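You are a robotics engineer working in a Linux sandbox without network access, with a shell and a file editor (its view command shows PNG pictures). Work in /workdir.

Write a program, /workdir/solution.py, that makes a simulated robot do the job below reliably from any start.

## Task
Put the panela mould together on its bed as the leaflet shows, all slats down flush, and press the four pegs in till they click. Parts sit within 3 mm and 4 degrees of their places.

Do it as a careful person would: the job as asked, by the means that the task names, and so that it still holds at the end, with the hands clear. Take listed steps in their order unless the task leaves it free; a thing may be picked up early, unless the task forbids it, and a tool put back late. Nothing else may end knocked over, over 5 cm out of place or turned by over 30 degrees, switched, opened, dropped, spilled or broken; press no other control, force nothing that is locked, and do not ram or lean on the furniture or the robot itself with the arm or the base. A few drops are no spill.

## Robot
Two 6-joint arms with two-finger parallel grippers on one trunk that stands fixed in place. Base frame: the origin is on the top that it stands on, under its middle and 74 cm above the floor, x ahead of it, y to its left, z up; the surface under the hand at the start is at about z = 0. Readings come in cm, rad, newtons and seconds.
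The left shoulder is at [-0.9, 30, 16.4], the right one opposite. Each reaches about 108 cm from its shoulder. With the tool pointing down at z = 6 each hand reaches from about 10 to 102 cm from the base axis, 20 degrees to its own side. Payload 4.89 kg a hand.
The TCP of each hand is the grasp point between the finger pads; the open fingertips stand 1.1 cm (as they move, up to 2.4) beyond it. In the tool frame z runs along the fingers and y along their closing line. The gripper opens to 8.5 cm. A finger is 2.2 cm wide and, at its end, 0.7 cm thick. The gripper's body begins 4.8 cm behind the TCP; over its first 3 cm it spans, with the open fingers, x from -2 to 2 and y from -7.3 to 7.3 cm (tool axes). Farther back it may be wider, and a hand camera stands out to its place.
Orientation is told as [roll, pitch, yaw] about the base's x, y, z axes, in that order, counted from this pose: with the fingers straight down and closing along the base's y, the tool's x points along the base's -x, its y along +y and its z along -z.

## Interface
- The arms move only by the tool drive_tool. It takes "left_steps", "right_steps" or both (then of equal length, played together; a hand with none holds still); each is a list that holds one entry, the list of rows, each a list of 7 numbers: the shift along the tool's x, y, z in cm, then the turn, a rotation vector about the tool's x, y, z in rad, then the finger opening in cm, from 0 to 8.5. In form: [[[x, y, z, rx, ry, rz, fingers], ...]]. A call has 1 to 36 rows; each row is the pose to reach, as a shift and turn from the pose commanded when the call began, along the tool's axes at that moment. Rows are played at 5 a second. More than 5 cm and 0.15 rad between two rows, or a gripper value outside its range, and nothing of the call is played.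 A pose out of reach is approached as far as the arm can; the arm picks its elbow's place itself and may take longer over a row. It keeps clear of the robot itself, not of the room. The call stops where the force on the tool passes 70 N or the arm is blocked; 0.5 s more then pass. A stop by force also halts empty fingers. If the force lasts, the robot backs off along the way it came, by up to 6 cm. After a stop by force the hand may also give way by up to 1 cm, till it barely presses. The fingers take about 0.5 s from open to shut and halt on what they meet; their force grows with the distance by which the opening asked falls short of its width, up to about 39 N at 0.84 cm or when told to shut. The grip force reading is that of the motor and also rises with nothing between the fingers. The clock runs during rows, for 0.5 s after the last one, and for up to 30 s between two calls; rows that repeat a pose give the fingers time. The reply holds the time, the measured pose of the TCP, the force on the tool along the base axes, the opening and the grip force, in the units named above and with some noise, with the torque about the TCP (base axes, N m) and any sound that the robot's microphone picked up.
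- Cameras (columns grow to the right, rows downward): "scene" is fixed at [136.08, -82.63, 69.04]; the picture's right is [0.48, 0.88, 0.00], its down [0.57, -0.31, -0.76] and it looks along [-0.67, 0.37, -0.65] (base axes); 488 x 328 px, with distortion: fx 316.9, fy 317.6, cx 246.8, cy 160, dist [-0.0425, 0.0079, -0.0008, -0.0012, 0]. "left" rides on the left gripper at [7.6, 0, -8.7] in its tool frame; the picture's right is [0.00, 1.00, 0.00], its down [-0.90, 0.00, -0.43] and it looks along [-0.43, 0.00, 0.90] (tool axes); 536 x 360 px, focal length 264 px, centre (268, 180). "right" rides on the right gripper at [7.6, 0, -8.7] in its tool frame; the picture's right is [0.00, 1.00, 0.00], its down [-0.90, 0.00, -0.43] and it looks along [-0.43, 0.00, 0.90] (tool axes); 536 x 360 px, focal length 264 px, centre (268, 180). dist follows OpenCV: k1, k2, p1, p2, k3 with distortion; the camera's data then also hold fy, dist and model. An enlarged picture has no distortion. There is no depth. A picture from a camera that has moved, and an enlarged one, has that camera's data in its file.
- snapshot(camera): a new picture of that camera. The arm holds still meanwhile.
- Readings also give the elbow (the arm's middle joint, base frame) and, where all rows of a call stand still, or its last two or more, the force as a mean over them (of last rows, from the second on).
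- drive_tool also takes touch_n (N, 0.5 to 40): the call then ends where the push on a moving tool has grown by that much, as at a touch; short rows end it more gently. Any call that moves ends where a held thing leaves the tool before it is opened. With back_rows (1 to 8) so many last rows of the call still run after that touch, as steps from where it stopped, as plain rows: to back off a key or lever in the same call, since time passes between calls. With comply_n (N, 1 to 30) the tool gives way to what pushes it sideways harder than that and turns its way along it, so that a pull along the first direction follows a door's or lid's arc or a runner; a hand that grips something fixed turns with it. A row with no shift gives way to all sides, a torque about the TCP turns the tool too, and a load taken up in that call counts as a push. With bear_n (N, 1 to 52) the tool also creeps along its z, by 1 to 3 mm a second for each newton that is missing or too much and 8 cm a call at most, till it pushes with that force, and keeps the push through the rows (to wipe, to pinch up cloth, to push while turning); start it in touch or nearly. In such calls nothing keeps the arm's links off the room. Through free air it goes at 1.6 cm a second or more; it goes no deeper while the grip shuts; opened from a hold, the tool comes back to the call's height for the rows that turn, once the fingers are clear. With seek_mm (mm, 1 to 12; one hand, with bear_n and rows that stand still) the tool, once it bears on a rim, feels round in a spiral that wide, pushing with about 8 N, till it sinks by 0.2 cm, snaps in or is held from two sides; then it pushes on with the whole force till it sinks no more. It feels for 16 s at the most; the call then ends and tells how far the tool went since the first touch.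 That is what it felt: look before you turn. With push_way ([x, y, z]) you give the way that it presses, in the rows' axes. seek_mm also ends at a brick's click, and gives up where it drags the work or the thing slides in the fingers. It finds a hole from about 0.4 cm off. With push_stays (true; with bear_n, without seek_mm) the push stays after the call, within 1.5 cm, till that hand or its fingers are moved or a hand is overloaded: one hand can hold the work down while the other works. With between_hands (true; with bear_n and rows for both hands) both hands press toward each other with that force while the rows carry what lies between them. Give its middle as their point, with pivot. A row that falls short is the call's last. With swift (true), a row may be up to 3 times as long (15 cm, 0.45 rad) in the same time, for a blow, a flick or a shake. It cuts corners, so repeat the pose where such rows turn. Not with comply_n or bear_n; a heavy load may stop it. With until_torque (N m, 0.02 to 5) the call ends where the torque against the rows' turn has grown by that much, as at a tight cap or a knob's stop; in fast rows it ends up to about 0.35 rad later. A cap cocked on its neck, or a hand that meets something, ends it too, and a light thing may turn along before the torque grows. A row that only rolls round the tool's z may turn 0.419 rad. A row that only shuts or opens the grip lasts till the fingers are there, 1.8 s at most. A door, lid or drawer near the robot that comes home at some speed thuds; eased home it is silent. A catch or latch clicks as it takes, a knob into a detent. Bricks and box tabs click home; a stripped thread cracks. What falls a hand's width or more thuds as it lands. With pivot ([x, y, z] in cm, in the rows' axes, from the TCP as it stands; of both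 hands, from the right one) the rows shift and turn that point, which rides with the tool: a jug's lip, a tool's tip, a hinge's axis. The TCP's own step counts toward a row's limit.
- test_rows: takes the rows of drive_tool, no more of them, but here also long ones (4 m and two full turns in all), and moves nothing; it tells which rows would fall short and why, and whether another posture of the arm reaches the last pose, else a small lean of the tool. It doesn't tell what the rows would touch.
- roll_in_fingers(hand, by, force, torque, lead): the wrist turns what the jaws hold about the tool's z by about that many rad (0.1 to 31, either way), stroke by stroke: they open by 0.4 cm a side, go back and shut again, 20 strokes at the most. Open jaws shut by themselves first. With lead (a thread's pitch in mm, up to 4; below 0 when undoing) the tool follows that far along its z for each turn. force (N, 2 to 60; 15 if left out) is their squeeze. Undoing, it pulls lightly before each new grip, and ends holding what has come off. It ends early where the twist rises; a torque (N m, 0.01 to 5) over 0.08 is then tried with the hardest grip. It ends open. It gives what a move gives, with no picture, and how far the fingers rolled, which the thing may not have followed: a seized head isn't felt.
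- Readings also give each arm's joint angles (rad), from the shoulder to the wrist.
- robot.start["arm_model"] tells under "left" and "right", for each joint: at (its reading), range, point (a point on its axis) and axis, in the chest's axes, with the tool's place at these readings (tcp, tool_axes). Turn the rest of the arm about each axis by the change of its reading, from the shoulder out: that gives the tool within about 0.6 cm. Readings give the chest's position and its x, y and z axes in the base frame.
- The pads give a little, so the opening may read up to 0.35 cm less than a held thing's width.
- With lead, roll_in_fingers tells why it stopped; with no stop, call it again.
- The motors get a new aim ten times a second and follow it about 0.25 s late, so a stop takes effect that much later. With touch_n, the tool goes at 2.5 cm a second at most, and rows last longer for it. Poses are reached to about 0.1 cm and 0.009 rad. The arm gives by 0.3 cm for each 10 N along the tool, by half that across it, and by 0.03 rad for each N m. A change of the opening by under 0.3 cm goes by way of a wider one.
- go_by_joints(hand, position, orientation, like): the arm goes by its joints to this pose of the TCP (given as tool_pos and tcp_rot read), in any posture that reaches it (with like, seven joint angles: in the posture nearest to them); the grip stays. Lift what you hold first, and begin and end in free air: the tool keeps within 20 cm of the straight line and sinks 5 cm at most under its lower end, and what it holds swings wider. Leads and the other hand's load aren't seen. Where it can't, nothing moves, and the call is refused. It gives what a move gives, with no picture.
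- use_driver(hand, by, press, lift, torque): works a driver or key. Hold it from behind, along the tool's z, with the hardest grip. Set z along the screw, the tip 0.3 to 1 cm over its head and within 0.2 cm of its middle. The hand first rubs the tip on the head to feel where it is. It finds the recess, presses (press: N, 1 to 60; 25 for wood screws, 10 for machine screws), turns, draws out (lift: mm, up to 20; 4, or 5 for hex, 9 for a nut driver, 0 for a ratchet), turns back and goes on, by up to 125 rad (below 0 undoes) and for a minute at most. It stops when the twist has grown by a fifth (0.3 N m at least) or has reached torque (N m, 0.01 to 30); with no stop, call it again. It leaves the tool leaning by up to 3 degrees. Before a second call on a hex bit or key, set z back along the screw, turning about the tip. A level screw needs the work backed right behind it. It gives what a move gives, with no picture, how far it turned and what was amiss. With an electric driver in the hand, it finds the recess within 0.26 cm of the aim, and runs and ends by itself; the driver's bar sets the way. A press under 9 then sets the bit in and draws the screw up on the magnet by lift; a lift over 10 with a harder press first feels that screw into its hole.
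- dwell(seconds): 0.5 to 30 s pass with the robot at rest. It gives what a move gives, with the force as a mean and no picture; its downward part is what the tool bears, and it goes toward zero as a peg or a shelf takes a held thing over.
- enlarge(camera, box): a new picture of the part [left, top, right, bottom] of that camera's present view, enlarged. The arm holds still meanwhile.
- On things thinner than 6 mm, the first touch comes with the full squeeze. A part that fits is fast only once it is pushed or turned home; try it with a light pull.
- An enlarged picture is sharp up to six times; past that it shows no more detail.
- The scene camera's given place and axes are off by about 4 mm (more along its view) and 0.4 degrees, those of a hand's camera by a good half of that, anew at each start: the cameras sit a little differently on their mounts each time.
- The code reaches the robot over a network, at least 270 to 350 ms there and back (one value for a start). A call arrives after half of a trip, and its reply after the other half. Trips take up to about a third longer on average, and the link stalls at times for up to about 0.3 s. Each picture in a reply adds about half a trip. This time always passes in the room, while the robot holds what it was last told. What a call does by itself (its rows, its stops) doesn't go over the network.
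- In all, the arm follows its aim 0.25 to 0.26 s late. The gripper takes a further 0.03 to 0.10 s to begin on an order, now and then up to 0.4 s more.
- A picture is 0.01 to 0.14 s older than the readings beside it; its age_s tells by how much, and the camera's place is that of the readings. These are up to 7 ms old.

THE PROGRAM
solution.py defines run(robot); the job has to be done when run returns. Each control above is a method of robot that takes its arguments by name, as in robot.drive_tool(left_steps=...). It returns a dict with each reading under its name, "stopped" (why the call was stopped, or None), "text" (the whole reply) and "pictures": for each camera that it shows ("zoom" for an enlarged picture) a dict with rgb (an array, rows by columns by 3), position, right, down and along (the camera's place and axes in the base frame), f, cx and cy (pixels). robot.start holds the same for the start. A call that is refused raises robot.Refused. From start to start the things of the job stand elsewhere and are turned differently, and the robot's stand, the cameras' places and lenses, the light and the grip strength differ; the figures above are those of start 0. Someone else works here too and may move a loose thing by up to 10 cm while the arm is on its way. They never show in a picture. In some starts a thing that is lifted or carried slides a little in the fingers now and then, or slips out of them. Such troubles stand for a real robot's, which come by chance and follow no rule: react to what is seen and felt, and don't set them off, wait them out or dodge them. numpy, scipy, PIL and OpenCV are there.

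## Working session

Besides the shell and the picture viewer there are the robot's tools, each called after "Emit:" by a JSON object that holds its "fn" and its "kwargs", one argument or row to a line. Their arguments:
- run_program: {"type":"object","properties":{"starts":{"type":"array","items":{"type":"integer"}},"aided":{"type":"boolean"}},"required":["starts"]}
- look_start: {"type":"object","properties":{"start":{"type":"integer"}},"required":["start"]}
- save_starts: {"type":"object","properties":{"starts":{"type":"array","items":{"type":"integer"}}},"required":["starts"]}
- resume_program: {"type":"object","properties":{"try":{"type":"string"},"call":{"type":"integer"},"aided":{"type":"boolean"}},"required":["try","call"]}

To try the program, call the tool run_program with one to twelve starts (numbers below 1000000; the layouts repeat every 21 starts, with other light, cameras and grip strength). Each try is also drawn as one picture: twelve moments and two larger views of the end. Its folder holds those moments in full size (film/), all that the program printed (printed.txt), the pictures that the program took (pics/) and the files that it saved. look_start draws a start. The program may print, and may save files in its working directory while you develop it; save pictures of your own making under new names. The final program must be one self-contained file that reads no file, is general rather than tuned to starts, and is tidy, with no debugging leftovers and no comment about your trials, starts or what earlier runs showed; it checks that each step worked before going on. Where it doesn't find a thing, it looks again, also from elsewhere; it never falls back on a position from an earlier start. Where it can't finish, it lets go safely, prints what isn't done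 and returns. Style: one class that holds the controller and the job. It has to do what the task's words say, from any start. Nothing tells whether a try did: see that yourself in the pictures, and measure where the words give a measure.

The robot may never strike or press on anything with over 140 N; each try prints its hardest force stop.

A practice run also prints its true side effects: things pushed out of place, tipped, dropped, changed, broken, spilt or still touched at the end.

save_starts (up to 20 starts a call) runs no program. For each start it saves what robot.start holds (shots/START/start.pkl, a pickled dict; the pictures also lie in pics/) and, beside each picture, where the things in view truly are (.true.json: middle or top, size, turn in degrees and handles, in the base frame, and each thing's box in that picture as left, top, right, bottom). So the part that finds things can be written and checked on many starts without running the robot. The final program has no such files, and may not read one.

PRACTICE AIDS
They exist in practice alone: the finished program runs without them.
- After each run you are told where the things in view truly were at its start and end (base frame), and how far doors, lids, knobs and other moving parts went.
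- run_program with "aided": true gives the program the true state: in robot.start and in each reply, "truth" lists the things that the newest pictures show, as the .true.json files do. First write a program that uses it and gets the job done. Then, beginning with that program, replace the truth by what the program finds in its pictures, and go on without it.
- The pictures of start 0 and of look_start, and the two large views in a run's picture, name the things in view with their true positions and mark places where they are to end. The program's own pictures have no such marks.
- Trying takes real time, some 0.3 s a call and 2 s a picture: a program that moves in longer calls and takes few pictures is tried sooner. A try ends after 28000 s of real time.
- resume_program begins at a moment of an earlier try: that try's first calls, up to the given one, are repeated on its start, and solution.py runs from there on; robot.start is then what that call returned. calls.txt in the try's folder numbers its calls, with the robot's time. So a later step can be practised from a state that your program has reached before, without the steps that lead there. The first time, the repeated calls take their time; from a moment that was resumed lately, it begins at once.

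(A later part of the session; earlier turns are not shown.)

```bash
cd /workdir && sed -n 1,420p src/f_job.py
```

```text
# ---------------------------------------------------------------- the job

Trouble = RuntimeError  # a step did not go as planned
HANDS = ("left", "right")
OTHER = {"left": "right", "right": "left"}
SEATED = 0.25  # how far from its place a seated part may seem to be
SWEEPS = [(25 * DEG, 0), (80 * DEG, 8), (130 * DEG, -10)]  # slant to the bench's length, shift across it
STEPS = 70  # steps of the assembly, failed ones included, after which the robot gives up
REGRIP = 7.0  # what it costs to take a part by a grip that can't seat it


def slots_on(bed, watcher):
    """The parts' places, in the leaflet's order and the farthest from the watcher first. Counted up
    from its seat, a part is looked at from hover, may catch on each of the rims and is let go at release."""
    level, across, slots = BED_TOP + SLAT_HEIGHT / 2, turn(np.pi / 2 * Z), []
    heads, notches = BED_TOP + SLAT_HEIGHT + HEAD_HALF, (SLAT_HEIGHT, SLAT_HEIGHT / 2)
    for kind, places, hover, rims, release in (
            ("long slat", [pose((0, y, level)) for y in LONG_AT], 4.8, (1.25,), 0),
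            ("cross slat", [pose((x, 0, level), across) for x in CROSS_AT], 4.8, notches, 0),
            ("end beam", [pose((x, 0, level), across) for x in BEAM_AT], 4.8, notches, 0),
            ("peg", [pose((x, y, heads)) for x, y in product(BEAM_AT, HOLE_AT)], 6.3, (5.0,), 2.5)):
        slots += [Record(kind=kind, pose=place, hover=hover, rims=rims, release=release, part=None, done=False)
                  for place in sorted(bed @ places, key=lambda place: -norm(place[:3, 3] - watcher))]
    return slots


def misfit(kind, first, second):
    """How far apart the ends of a part are in two poses."""
    half = SHAPES[kind].half
    ends = [HEAD_HALF * Z, -PEG_TIP * Z] if kind == "peg" else CORNERS * half * (1, 0, 0.5)
    return norm(carry(first, ends) - carry(second, ends)).max()


def sits_in(slot, part):
    """Whether a part is all but down on a slot's seat."""
    in_line = part.kind == "peg" or abs(part.pose[:3, 0] @ slot.pose[:3, 0]) > 0.99
    return in_line and part.pose[2, 2] > 0.99 and norm((part.pose - slot.pose)[:3, 3]) < 2 * SEATED


def among(thing, things):
    return any(thing is one for one in things)


def samples_of(kind, place):
    return carry(place, SHAPES[kind].outline[:150, 0])


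class MouldJob:
    """Finds the parts, seats them one by one with the right hand and presses the pegs home.
    The left hand watches from the side, and holds a slat while the right one changes its grip."""

    def __init__(self, robot):
        self.robot = robot
        self.readings = dict(robot.start)
        self.cameras = {name: new_camera() for name in ("left", "right", "scene")}
        self.start_views = {}
        self.opening = dict.fromkeys(HANDS, WIDEST)
        self.held = dict.fromkeys(HANDS)
        self.things, self.slots, self.spurned = [], [], []
        self.unknown = box((38, 200), (-200, 200), (0, 27))
        self.lost_at = None

    # ------------------------------------------------------------ readings and what is known

    def call(self, control, **arguments):
        try:
            reply = getattr(self.robot, control)(**arguments)
        except self.robot.Refused as refusal:
            raise Trouble(f"{control} was refused: {refusal}")
        self.readings.update(reply)
        for hand, held in self.held.items():
            if held:
                held.part.pose = self.tool(hand) @ inverse(held.grip)
        return reply

    def tool(self, hand):
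        axes = Rotation.from_euler("xyz", self.readings[hand + "_tcp_rot"]).as_matrix() @ DOWN
        return pose(self.readings[hand + "_tool_pos"], axes)

    def width(self, hand):
        return float(np.clip(self.readings[hand + "_gripper_width"], 0, WIDEST))

    def fixture(self, kind):
        return next((thing for thing in self.things if thing.kind == kind), None)

    def besides(self, *some):
        return [thing for thing in self.things if not among(thing, some)]

    def in_hand(self, hand):
        return self.held[hand] and self.held[hand].part

    def loose(self, kind):
        placed = [slot.part for slot in self.slots] + [self.in_hand(hand) for hand in HANDS]
        return [thing for thing in self.besides(*placed) if thing.kind == kind]

    def limb(self, hand):
        tool = self.tool(hand)
        return joined([arm_solid(hand, tool), moved(tool, hand_solid(round(self.width(hand), 1)))])

    def world(self, hand, *without):
        """What a hand has to keep clear of: all that stands about, and the floor."""
        standing, floor = worlds(self.besides(self.in_hand(hand), *without))
        return joined([standing, self.unknown, self.limb(OTHER[hand])]), floor

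    def load(self, hand):
        held = self.held[hand]
        if held:
            return joined([hand_solid(held.width), moved(inverse(held.grip), SHAPES[held.part.kind].solid)])
        return hand_solid(self.opening[hand])

    # ------------------------------------------------------------ moving

    def drive(self, hand, path, **options):
        """Play poses of the tool as rows. Tells whether all were played."""
        for some in batches([*path, path[-1]], 23):
            steps = inverse(self.tool(hand)) @ some
            rows = [[*map(float, (*step[:3, 3], *turn_of(step), self.opening[hand]))] for step in steps]
            stopped = self.call("drive_tool", **{hand + "_steps": [rows]}, **options)["stopped"]
            for holder, held in self.held.items():
                if held and (self.width(holder) < 0.4 or holder == hand and "left the tool" in (stopped or "")):
                    self.held[holder], self.lost_at = None, held.part.pose[:3, 3]
                    self.things = self.besides(held.part)
                    raise Trouble(f"the {held.part.kind} slipped out of the {holder} hand")
            if stopped:
                return False
        return True

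    def slide(self, hand, goal, step=2.0, **options):
        return self.drive(hand, path_through(hand, [self.tool(hand), goal], step), **options)

    def go(self, hand, goal):
        world = joined([*self.world(hand), UNSEEN if hand == "left" else NOTHING])
        for flare in (0.22, 0.08, 0.02):
            path = route(hand, self.tool(hand), goal, self.load(hand), world, flare)
            if path is not None:
                break
        else:
            raise Trouble(f"there is no clear way for the {hand} hand")
        if not self.drive(hand, path) or norm((self.tool(hand) - goal)[:3, 3]) > 1:
            raise Trouble(f"the {hand} hand did not get where it was going")

    def set_fingers(self, hand, opening):
        self.opening[hand] = min(opening, WIDEST)
        self.drive(hand, [self.tool(hand)])

    def let_go(self, hand, by=HOVER):
        held, self.held[hand] = self.held[hand], None
        self.set_fingers(hand, max(held.width, self.width(hand)) + 1.0)
        self.slide(hand, drawn_back(self.tool(hand), by))

    def grasp(self, hand, part, way):
        """Slide the open fingers onto a part and shut them; where that fails, draw back."""
        start = self.tool(hand)
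        self.slide(hand, drawn_back(way.tool, 2.5), touch_n=6)
        if norm((self.tool(hand) - drawn_back(way.tool, 2.5))[:3, 3]) < 0.6:
            self.slide(hand, way.tool, 1.0, touch_n=6)
        if norm((self.tool(hand) - way.tool)[:3, 3]) < 0.45:
            self.set_fingers(hand, 0)
            if abs(self.width(hand) - way.width + 0.05) < 0.35:
                grip = way.grip @ inverse(way.tool) @ self.tool(hand)
                self.held[hand], self.spurned = Record(part=part, grip=grip, width=way.width), []
                return
            self.set_fingers(hand, way.opening)
        self.slide(hand, start)
        raise Trouble(f"the {hand} hand did not get hold of the {part.kind}")

    # ------------------------------------------------------------ looking

    def view(self, name, picture):
        view = make_view(picture, self.cameras[name], self.width(name) if name in HANDS else None)
        view.blocked = joined([self.limb(hand) for hand in HANDS if hand != name])
        return view

    def enlarged(self, name, middle, zoom):
        half = self.start_views[name].size / zoom / 2
        middle = np.clip(middle, half, self.start_views[name].size - half)
        frame = np.rint([*(middle - half), *(middle + half)]).astype(int).tolist()
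        return self.view(name, self.call("enlarge", camera=name, box=frame)["pictures"]["zoom"])

    def close_up(self, name, points, margin):
        """A view from a camera as it stands, enlarged to the points and a margin round them."""
        plain = self.start_views[name]
        lens = Record(f=plain.f, centre=plain.centre,
                      pose=(self.tool(name) @ CAMERA if name in HANDS else plain.given) @ self.cameras[name].mount)
        pixels = np.clip(project(lens, points), 0, plain.size)
        per_cm = plain.f / norm(points.mean(axis=0) - lens.pose[:3, 3])
        zoom = min(*(plain.size / (np.ptp(pixels, axis=0) + 2 * margin * per_cm)), 22 / per_cm, 6)
        return self.enlarged(name, (pixels.min(axis=0) + pixels.max(axis=0)) / 2, max(zoom, 1.05))

    def glance(self, kind, place):
        """Views of a thing from all the cameras that see some of it."""
        views = [self.close_up(name, samples_of(kind, place), 3) for name in self.cameras]
        return [view for view in views if shown(kind, place, view, NOTHING) > 0.15]

    def look_round(self, points, count, aways, margin):
        """Take the right hand's camera to several sides of the points."""
        self.set_fingers("right", WIDEST)
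        views = []
        for tool in viewpoints(points.mean(axis=0), points, count, aways, self.tool("right"), self.load("right"),
                               joined(self.world("right", *self.things_at(points)))):
            with suppress(Trouble):
                self.go("right", tool)
                views.append(self.close_up("right", points, margin))
        return views

    def things_at(self, points):
        return [thing for thing in self.things
                if thing.kind in PARTS and np.median(distance(solid_of([thing]), points)) < 0.2]

    def sweep(self, side, aside):
        """Pictures all along the bench, seen from one side (an angle to its length) and then from the other."""
        self.set_fingers("right", WIDEST)
        views = []
        for i, along in enumerate(spaced(24, 120, 12)):
            if not self.fixture("leaflet"):
                self.find_fixture("leaflet", views + list(self.start_views.values()))
            for away, dip, share in product((44, 36), (72, 60, 50), (1, 0.5)):
                with suppress(Trouble):
                    bearing = ALONG_BENCH + (-1) ** i * side * share
                    self.go("right", looking_at(carry(BENCH, (along, aside, 0)), away, bearing, dip * DEG))
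                    views.append(self.enlarged("right", self.start_views["right"].size * (0.5, 0.44), 1.3))
                    break
        return views

    def find_fixture(self, kind, views):
        self.things += find(kind, 1, views, self.things)
        if self.fixture("leaflet") and len(self.unknown[0]):
            self.unknown = box((25, 200), (-200, 200), (0, 10))

    def follow(self, thing, views):
        """Note where the bed, a board or the leaflet has got to, if the views show that it has moved."""
        kind, others = thing.kind, solid_of(self.besides(thing))
        if not shown_twice(kind, thing.pose, views, others, 0.25):
            return
        place, score = best_fit(kind, [thing.pose], views, others)
        if score < FAINT:
            for found in find(kind, 1, views, [one for one in self.besides(thing) if one.kind in FIXTURES]):
                if found.score > PLAIN and norm((found.pose - place)[:3, 3]) < 15:
                    half_turn = np.pi * (kind == "bed" and found.pose[:3, 0] @ place[:3, 0] < 0)
                    place, score = found.pose @ pose(axes=turn(half_turn * Z)), found.score
        if score > max(agreement(kind, thing.pose, views, others) + 0.1, FAINT):
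            riders = self.slots + [slot.part for slot in self.slots if slot.part] if kind == "bed" else []
            for rider in riders:
                rider.pose = place @ inverse(thing.pose) @ rider.pose
            thing.pose = place

    def take_in(self, views, kinds=PARTS, anyhow=False):
        """Bring what is known up to date with these views. Returns the loose parts that they show."""
        if self.slots:
            for thing in filter(None, map(self.fixture, FIXTURES)):
                self.follow(thing, views)
        seen = []
        for kind in kinds:
            for thing in self.loose(kind):
                others = solid_of(self.besides(thing))
                if shown_twice(kind, thing.pose, views, others, 0.6):
                    thing.pose, thing.score = best_fit(kind, [thing.pose], views, others)
                    seen.append(thing)
            doubtful = [thing for thing in self.loose(kind) if thing.score < SURE]
            self.things = self.besides(*doubtful)
            count = PARTS[kind] - sum(thing.kind == kind for thing in self.things)
            found = find(kind, count, views, self.things, anyhow) if count > 0 else []
            kept = []
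            for thing in sorted(found + doubtful, key=lambda thing: -thing.score):
                if thing.score > FAINT and len(kept) < count and not overlaps(kind, thing.pose, solid_of(kept), 0.25):
                    kept.append(thing)
            self.things += kept
            seen += found
        for slot in self.slots:
            slot.part = slot.part or next((part for part in self.loose(slot.kind) if sits_in(slot, part)), None)
        return [part for part in seen if among(part, self.loose(part.kind))]

    def survey(self):
        """Find the bed and the parts, and fit the cameras' mounts to them."""
        self.start_views = {name: self.view(name, self.robot.start["pictures"][name]) for name in self.cameras}
        for hand in HANDS:
            self.slide(hand, raised(self.tool(hand), max(36 - self.tool(hand)[2, 3], 0)), 3.5)
        self.slide("left", pose((40, 36, 36), DOWN), 3.5)
        self.start_views["scene"] = self.view("scene", self.call("snapshot", camera="scene")["pictures"]["scene"])
        views = []
        for side, aside in SWEEPS:
            views += self.sweep(side, aside)
            for kind in ("leaflet", "bed", "rack"):
                if not self.fixture(kind):
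                    self.find_fixture(kind, views)
            if self.fixture("bed") and self.fixture("rack"):
                break
        bed, rack = self.fixture("bed"), self.fixture("rack")
        if not bed or not rack:
            raise Trouble("the bed and the rack were not found")
        views += self.look_round(samples_of("bed", bed.pose), 3, (33,), 1)
        calibrate(self.cameras["right"], [bed, rack], views, FLAT, (1.2, 0.7, 0.5, 0.3, 0.2, 0.1, 0.1))
        self.take_in(views, ("end beam", "cross slat"))
        self.things += find("board", 1, views, self.things)
        self.take_in(views, ("long slat", "peg"))
        self.unknown = NOTHING
        self.slots = slots_on(bed.pose, self.watch()[:3, 3])
        self.go("left", self.watch())
        for name in ("left", "scene"):
            some = [self.close_up(name, samples_of(thing.kind, thing.pose), 3)
                    for thing in filter(None, map(self.fixture, FIXTURES[:3]))]
            for view in some:
                view.blocked = joined([view.blocked, solid_of(filter(None, [self.fixture("leaflet")]))])
            marks = self.besides(self.fixture("leaflet"))
            aim_roughly(self.cameras[name], marks, some)
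            calibrate(self.cameras[name], marks, some, FIXED, (0.6, 0.5, 0.4, 0.3, 0.2, 0.1))
        if leaflet := self.fixture("leaflet"):
            views += self.glance("leaflet", leaflet.pose)
            for axis in (X, Y, X):
                starts = [leaflet.pose @ pose(by * axis) for by in (0, -1, 1, -2, 2)]
                leaflet.pose, leaflet.score = best_fit("leaflet", starts, views, solid_of(self.besides(leaflet)))

    def watch(self):
        """Where the left hand watches the bed from."""
        middle = self.fixture("bed").pose[:3, 3] + 6 * Z
        return looking_at(middle, 62, heading(middle - SHOULDER * MIRROR["left"]) - 45 * DEG, 25 * DEG)

    def look_for_lost(self):
        """Look for what has gone, round where it was last."""
        spot, self.lost_at = self.lost_at * (1, 1, 0) + 3 * Z, None
        points = spot + CORNERS * (14, 14, 1)
        views = self.look_round(points, 3, (30, 38), 4) + [self.close_up("scene", points, 4)]
        self.take_in(views, anyhow=True)

    def search(self, kind):
        """Look all over the bench for a part, and then closely round the bed and the boards."""
        known = sum(thing.kind == kind for thing in self.things)
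        rounds = [partial(self.sweep, *sweep) for sweep in SWEEPS[::-1]]
        for thing, end in product(filter(None, map(self.fixture, FIXTURES[:3])), (1, -1)):
            points = carry(thing.pose, CORNERS * (10, 16, 1) + (10 * end, 0, 3))
            rounds.append(partial(self.look_round, points, 4, (28,), 2))
        for look in rounds:
            views = look() + [self.enlarged("scene", self.start_views["scene"].centre, 1.05)]
            for anyhow in (False, True):
                self.take_in(views, [kind], anyhow)
                if sum(thing.kind == kind for thing in self.things) > known:
                    return True
        return False

    def inspect(self, part):
        """Look closely at a part. Returns it as it is seen now, or the one like it that is seen in its place."""
        points = samples_of(part.kind, part.pose)
        views = self.look_round(points, 3, (22, 28, 35), 4) + [self.close_up("scene", points, 4)]
        for kinds, anyhow in ((PARTS, False), ([part.kind], True)):
            seen = [thing for thing in self.take_in(views, kinds, anyhow)
                    if thing.kind == part.kind and thing.score > (FAINT + PLAIN) / 2]
            if seen:
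                return min(seen, key=lambda thing: norm(thing.pose[:3, 3] - points.mean(axis=0)))
        self.things, self.lost_at = self.besides(part), points.mean(axis=0)
        raise Trouble(f"the {part.kind} is not where it was")

    def measure_held(self, hand):
        """See how a part sits in the fingers now."""
        held = self.held[hand]
        views = self.glance(held.part.kind, held.part.pose)
        others = solid_of(self.besides(held.part))
        place, score = fit_in_fingers(held.part.kind, self.tool(hand), held.grip, views, others)
        if score > FAINT:
            held.part.pose, held.grip = place, inverse(place) @ self.tool(hand)
        return score > FAINT

    # ------------------------------------------------------------ handling parts

    def way_to_pick(self, part, later):
        return best_pick(part, later, *self.world("right", part), self.spurned)

    def failures(self, part):
        """How often the fingers have missed a part where it is now."""
        return sum(distance(solid_of([part]), tool[None, :3, 3])[0] < 3 for tool in self.spurned)

    def rider_on(self, part):
        """A loose part that leans on this one or lies across it, and that the fingers may yet get; or None."""
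        lifted = joined([moved(raised(part.pose, rise), SHAPES[part.kind].solid) for rise in (1.5, 3, HOVER)])
        return next((other for kind in PARTS for other in self.loose(kind) if other is not part
                     and overlaps(kind, other.pose, lifted, 0.2) and self.failures(other) < 2), None)

    def pick(self, part, later):
        """Take up a part that has just been inspected."""
        way = self.way_to_pick(part, later)
        if (not way or self.failures(part) > 1) and self.shift(part, later):
            part = self.inspect(part)
            way = self.way_to_pick(part, later)
        if not way:
            self.spurned.append(part.pose)
            raise Trouble(f"the fingers can't get at the {part.kind}")
        self.spurned.append(way.tool)  # till it has worked
        self.opening["right"] = way.opening
        self.go("right", drawn_back(way.tool, HOVER))
        views = [self.close_up(name, samples_of(part.kind, part.pose), 3) for name in ("right", "scene")]
        if agreement(part.kind, part.pose, views, solid_of(self.besides(part))) < FAINT and self.failures(part) < 2:
            raise Trouble(f"the {part.kind} seems to have moved")
        self.grasp("right", part, way)
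        self.slide("right", drawn_back(self.tool("right"), HOVER))

    def touch(self, tool, beyond):
        """Bring the shut fingertips down to this pose of the tool and that far beyond, or till they meet something."""
        self.slide("right", raised(self.tool("right"), 1))
        self.set_fingers("right", 0)
        self.go("right", raised(tool, 3))
        if self.slide("right", raised(tool, 1), touch_n=3):
            self.slide("right", raised(tool, -beyond), 0.4, touch_n=2.5)

    def shift(self, part, later):
        """Bring a part out into the open with a fingertip. Tells whether there was a way to."""
        stroke = best_shift(part, later, *self.world("right", part))
        if not stroke:
            return False
        on_top = part.kind != "peg"
        self.touch(stroke.tool, 0.7 * on_top)
        if on_top:
            self.slide("right", raised(self.tool("right"), -0.25))
        start = self.tool("right")
        self.slide("right", shifted(start, stroke.shift), 0.5, touch_n=14 if on_top else 7)
        part.pose, self.spurned = shifted(part.pose, 0.9 * (self.tool("right") - start)[:3, 3]), []
        self.slide("right", shifted(self.tool("right"), 0.4 * Z - 0.3 * unit(stroke.shift)))
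        self.slide("right", raised(self.tool("right"), HOVER))
        return True
```

```bash
cd /workdir && sed -n 420,670p src/f_job.py
```

```text
    def set_down(self, hand):
        """Lay what a hand holds on a free patch of a board."""
        held = self.held[hand]
        boards = [board for board in map(self.fixture, ("board", "rack")) if board]
        for tool in places_to_rest(hand, held, boards, self.world(hand))[:40:8]:
            try:
                self.go(hand, raised(tool, HOVER))
            except Trouble:
                if not self.held[hand]:
                    raise
            else:
                self.slide(hand, tool, 1.0, touch_n=4)
                self.let_go(hand)
                return
        raise Trouble(f"there is no place to lay down the {held.part.kind}")

    def regrip(self, later):
        """Let the left hand hold the slat by its end and turn it upright, and take it again from above."""
        part, bed = self.in_hand("right"), self.fixture("bed")
        board = (self.fixture("board") or bed).pose[:3, 3]
        spots = np.array([board + share * (bed.pose[:3, 3] - board) for share in (0.3, 0, 0.6, 1)])
        ways = handovers(self.held["right"], spots, joined(worlds(self.besides(part))))
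        if not ways:
            raise Trouble(f"there is no way to hand over the {part.kind}")
        way = ways[0]
        self.go("right", way.offer)
        self.measure_held("right")
        way.opening = self.opening["left"] = way.width + 3
        self.go("left", drawn_back(part.pose @ way.grip, 6))
        self.measure_held("right")
        way.tool = part.pose @ way.grip
        self.grasp("left", part, way)
        self.let_go("right", 8)
        self.go("left", way.upright)
        self.take_from_left(later)
        self.opening["left"] = WIDEST
        self.go("left", self.watch())

    def take_from_left(self, later):
        part = self.in_hand("left")
        for look in range(2):
            self.measure_held("left")
            way = self.way_to_pick(part, later)
            if not way:
                raise Trouble(f"the fingers can't get at the {part.kind} in the left hand")
            self.opening["right"] = way.opening = way.width + 2.5
            self.go("right", drawn_back(way.tool, HOVER))
        self.spurned.append(way.tool)
        self.grasp("right", part, way)
        self.let_go("left", 7)

    def seat_for(self, slot):
        """Which way round the held part best goes into the slot: its pose there, or None."""
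        held = self.held["right"]
        places = raised(slot.pose, slot.release) @ spins_of(slot.kind)
        tools = places @ held.grip
        costs = put_costs("right", tools, held.width, (0, 2, slot.hover - slot.release), joined(self.world("right")))
        yaw = stance("right", self.tool("right"))[5]
        costs += [0.3 * abs(stance("right", tool)[5] - yaw) for tool in tools]
        if slot.kind == "peg":  # the left camera should see its shaft, and how it has swung between the pads
            eye, shaft = (self.tool("left") @ CAMERA)[:3, 3], carry(raised(slot.pose, slot.hover), [-2 * Z, -5 * Z])
            for i, tool in enumerate(raised(tools, slot.hover - slot.release)):
                covered = hidden(moved(tool, self.load("right")), shaft + 1.2 * unit(eye - shaft), eye, -0.3)
                costs[i] += 2 * covered.mean() - 1.5 * abs(tool[:3, 1] @ unit(eye - shaft[0]))
        from_above = held.grip[2, 2] < -0.3 and np.isclose(held.width, 2 * SHAPES[slot.kind].half[1])
        return places[costs.argmin()] if from_above and np.isfinite(costs.min()) else None

    def insert(self, slot):
        """Bring the held part over its slot, see how it sits in the fingers, lower it in and let go."""
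        held, bed = self.held["right"], self.fixture("bed")
        for attempt in range(5):
            place = self.seat_for(slot)
            if place is None:
                raise Trouble(f"the {slot.kind} can't be seated as it is held")
            self.go("right", raised(place @ held.grip, slot.hover - slot.release + 1))
            expected, slot_was = held.part.pose, slot.pose
            self.follow(bed, self.glance("bed", bed.pose))
            if not self.measure_held("right"):
                raise Trouble(f"the {slot.kind} is not seen in the fingers")
            if misfit(slot.kind, expected, held.part.pose) > 0.5 or slot.pose is not slot_was:
                continue
            goal = place @ held.grip
            for rise in [rim + above for rim, above in product(slot.rims, (0.6, 0.5))] + [slot.release - 0.1]:
                if not self.slide("right", raised(goal, rise - slot.release), 1.0, touch_n=8):
                    break
            rise = (self.tool("right") - goal)[2, 3] + slot.release
            if rise < slot.rims[-1] + (0.2 if attempt > 2 else -0.7):
                self.let_go("right")
                self.things = self.besides(held.part)
                return
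            self.slide("right", raised(goal, slot.hover - slot.release))
        self.lost_at = slot.pose[:3, 3]
        raise Trouble(f"the {slot.kind} did not go in")

    def look_into(self, slot, views):
        """See whether a part stands in the slot, and whether it is down on its seat."""
        kind, half = slot.kind, SHAPES[slot.kind].half
        self.things, slot.part = self.besides(slot.part), None
        starts = [raised(slot.pose, rise) for rise in ((0, 1, 2, 3) if kind == "peg" else (0, 1, 1.8, 3.6))]
        if kind != "peg":
            starts += [raised(slot.pose, rise) @ pose(axes=turn(way * rise / half[0] * Y))
                       for rise, way in product((0.7, 1.8), (1, -1))]
        place, score = best_fit(kind, starts, views, solid_of(self.things))
        off = (inverse(slot.pose) @ place)[:3]
        upright = off[2, 2] > 0.98 and (kind == "peg" or abs(off[2, 1]) < 0.1)
        if score > PLAIN and upright and norm(off[:2, 3]) < 0.4 and off[2, 3] < slot.rims[0] - 0.5:
            slot.part = Record(kind=kind, pose=raised(slot.pose, off[2, 3]) if kind == "peg" else place, score=score)
            self.things.append(slot.part)
        down = slot.part is not None and misfit(kind, slot.pose, slot.part.pose) < SEATED
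        slot.done = down and (slot.done or kind != "peg")
        if down:
            slot.part.pose = slot.pose
        return down

    def press_home(self, slot):
        """Press a peg in till it clicks, or a slat down where it stands highest."""
        for force in (25, 45):
            spot = max((top_of(slot.part, share) for share in (0, -0.5, 0.5)), key=lambda top: top[2])
            seat = slot.pose[2, 3] + (HEAD_HALF if slot.kind == "peg" else SLAT_HEIGHT / 2)
            tools = touches([spot], [0], ALL_ROUND)
            costs = stroke_costs(tools, (seat - spot[2]) * Z, joined(self.world("right", slot.part)))
            if not np.isfinite(costs.min()):
                raise Trouble(f"the fingers can't get at the {slot.kind} to press it")
            tool = tools[costs.argmin()]
            self.touch(tool, 0.7)
            self.drive("right", [self.tool("right")] * 8, bear_n=force)
            clicked = "snap" in self.readings["text"] or "click" in self.readings["text"]
            felt_down = abs(self.tool("right")[2, 3] - fingertip(0) - seat) < SEATED
            self.slide("right", raised(tool, HOVER))
            if slot.kind == "peg" and felt_down and (clicked or force > 25):
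                slot.part.pose, slot.done = slot.pose, True
            else:
                self.look_into(slot, self.glance(slot.kind, raised(slot.pose, 1)))
            if slot.done or not slot.part:
                break
        if not slot.done:
            slot.part, self.lost_at = None, None if slot.part else slot.pose[:3, 3]
            raise Trouble(f"the {slot.kind} did not go home")

    def fill(self, slot):
        """One try at getting a part into a slot. One that has fallen onto the bed is taken first, and
        one that something leans on is taken last, once that has been laid aside."""
        later = seat_costs(slot.kind, slot, joined(self.world("right", *self.loose(slot.kind))))
        costs, bed = [], solid_of([self.fixture("bed")])
        for part in self.loose(slot.kind):
            way = self.way_to_pick(part, np.minimum(later, REGRIP))
            on_bed = part.pose[2, 3] > BED_TOP and overlaps(part.kind, raised(part.pose, -3), bed, 0.5)
            burdened = bool(self.rider_on(part))
            costs.append((way.cost if way else 20) + 3 * self.failures(part) + 10 * burdened - 20 * on_bed)
        part = self.inspect(self.loose(slot.kind)[np.argmin(costs)])
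        if rider := self.rider_on(part):
            self.pick(self.inspect(rider), rest_costs(rider.kind))
            return self.set_down("right")
        self.pick(part, np.minimum(later, REGRIP))
        if self.seat_for(slot) is None:
            if slot.kind == "peg":
                return self.set_down("right")
            self.regrip(later)
        self.insert(slot)
        self.look_into(slot, self.glance(slot.kind, raised(slot.pose, 1)))
        if not slot.part:
            self.lost_at = slot.pose[:3, 3]
            raise Trouble(f"the {slot.kind} is not seen in its place")

    def check_mould(self, slots):
        """Look at the mould from all sides, and see how these slots are filled."""
        bed = self.fixture("bed")
        points = bed.pose[:3, 3] + (CORNERS * (14, 10, 3) + (0, 0, 6)) @ bed.pose[:3, :3].T
        views = self.look_round(points, 3, (30,), 1) + [self.close_up(name, points, 1) for name in ("left", "scene")]
        self.follow(bed, views)
        for slot in slots:
            strays = [part for part in self.loose(slot.kind) if norm((part.pose - slot.pose)[:2, 3]) < 0.5]
            self.things = self.besides(*strays)
            self.look_into(slot, views)

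    def recover(self, slot):
        """After trouble: empty the hands, and see where things have got to."""
        if self.held["left"] and not self.held["right"]:
            with suppress(Trouble):
                self.take_from_left(np.zeros(len(grips_of(self.in_hand("left").kind).costs)))
        for hand in HANDS:
            if self.held[hand]:
                self.set_down(hand)
        if norm((self.tool("left") - self.watch())[:3, 3]) > 1:
            self.opening["left"] = WIDEST
            self.go("left", self.watch())
        if self.lost_at is not None and norm((self.lost_at - self.fixture("bed").pose[:3, 3])[:2]) < 20:
            self.check_mould([one for one in self.slots if one.part or one is slot])
        if self.lost_at is not None and not slot.part:
            self.look_for_lost()
        self.lost_at = None

    def assemble(self):
        """Work through the slots in their order till a look at the finished mould finds them all done."""
        troubled = None
        for _ in range(STEPS):
            slot = next((slot for slot in self.slots if not slot.done), None)
            try:
                if troubled:
                    self.recover(troubled)
                    troubled = None
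                elif not slot:
                    self.check_mould(self.slots)
                    if all(slot.done for slot in self.slots):
                        return
                elif slot.part:
                    self.press_home(slot)
                elif self.loose(slot.kind):
                    self.fill(slot)
                elif not self.search(slot.kind):
                    print(f"No {slot.kind} is to be seen on the bench.")
                    break
            except Trouble as trouble:
                print(f"Trying again: {trouble}.")
                troubled = troubled or slot
        raise Trouble("the mould could not be finished")

    def withdraw(self):
        """Put down what is still held, and lift the hands clear."""
        for hand in HANDS:
            with suppress(Trouble):
                if self.held[hand]:
                    self.set_down(hand)
            with suppress(Trouble):
                if self.held[hand]:
                    self.slide(hand, raised(self.tool(hand), -self.tool(hand)[2, 3]), 1.0, touch_n=4)
                    self.let_go(hand)
                self.slide(hand, raised(self.tool(hand), max(25 - self.tool(hand)[2, 3], 0)))

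    def run(self):
        try:
            self.survey()
            self.assemble()
        except Trouble as trouble:
            print(f"Stopping: {trouble}.")
        finally:
            self.withdraw()
            missing = [slot.kind for slot in self.slots if not slot.done] if self.slots else list(PARTS)
            print(f"Not in place: {', '.join(missing)}." if missing else "All slats are flush and all pegs are home.")


def run(robot):
    MouldJob(robot).run()
```

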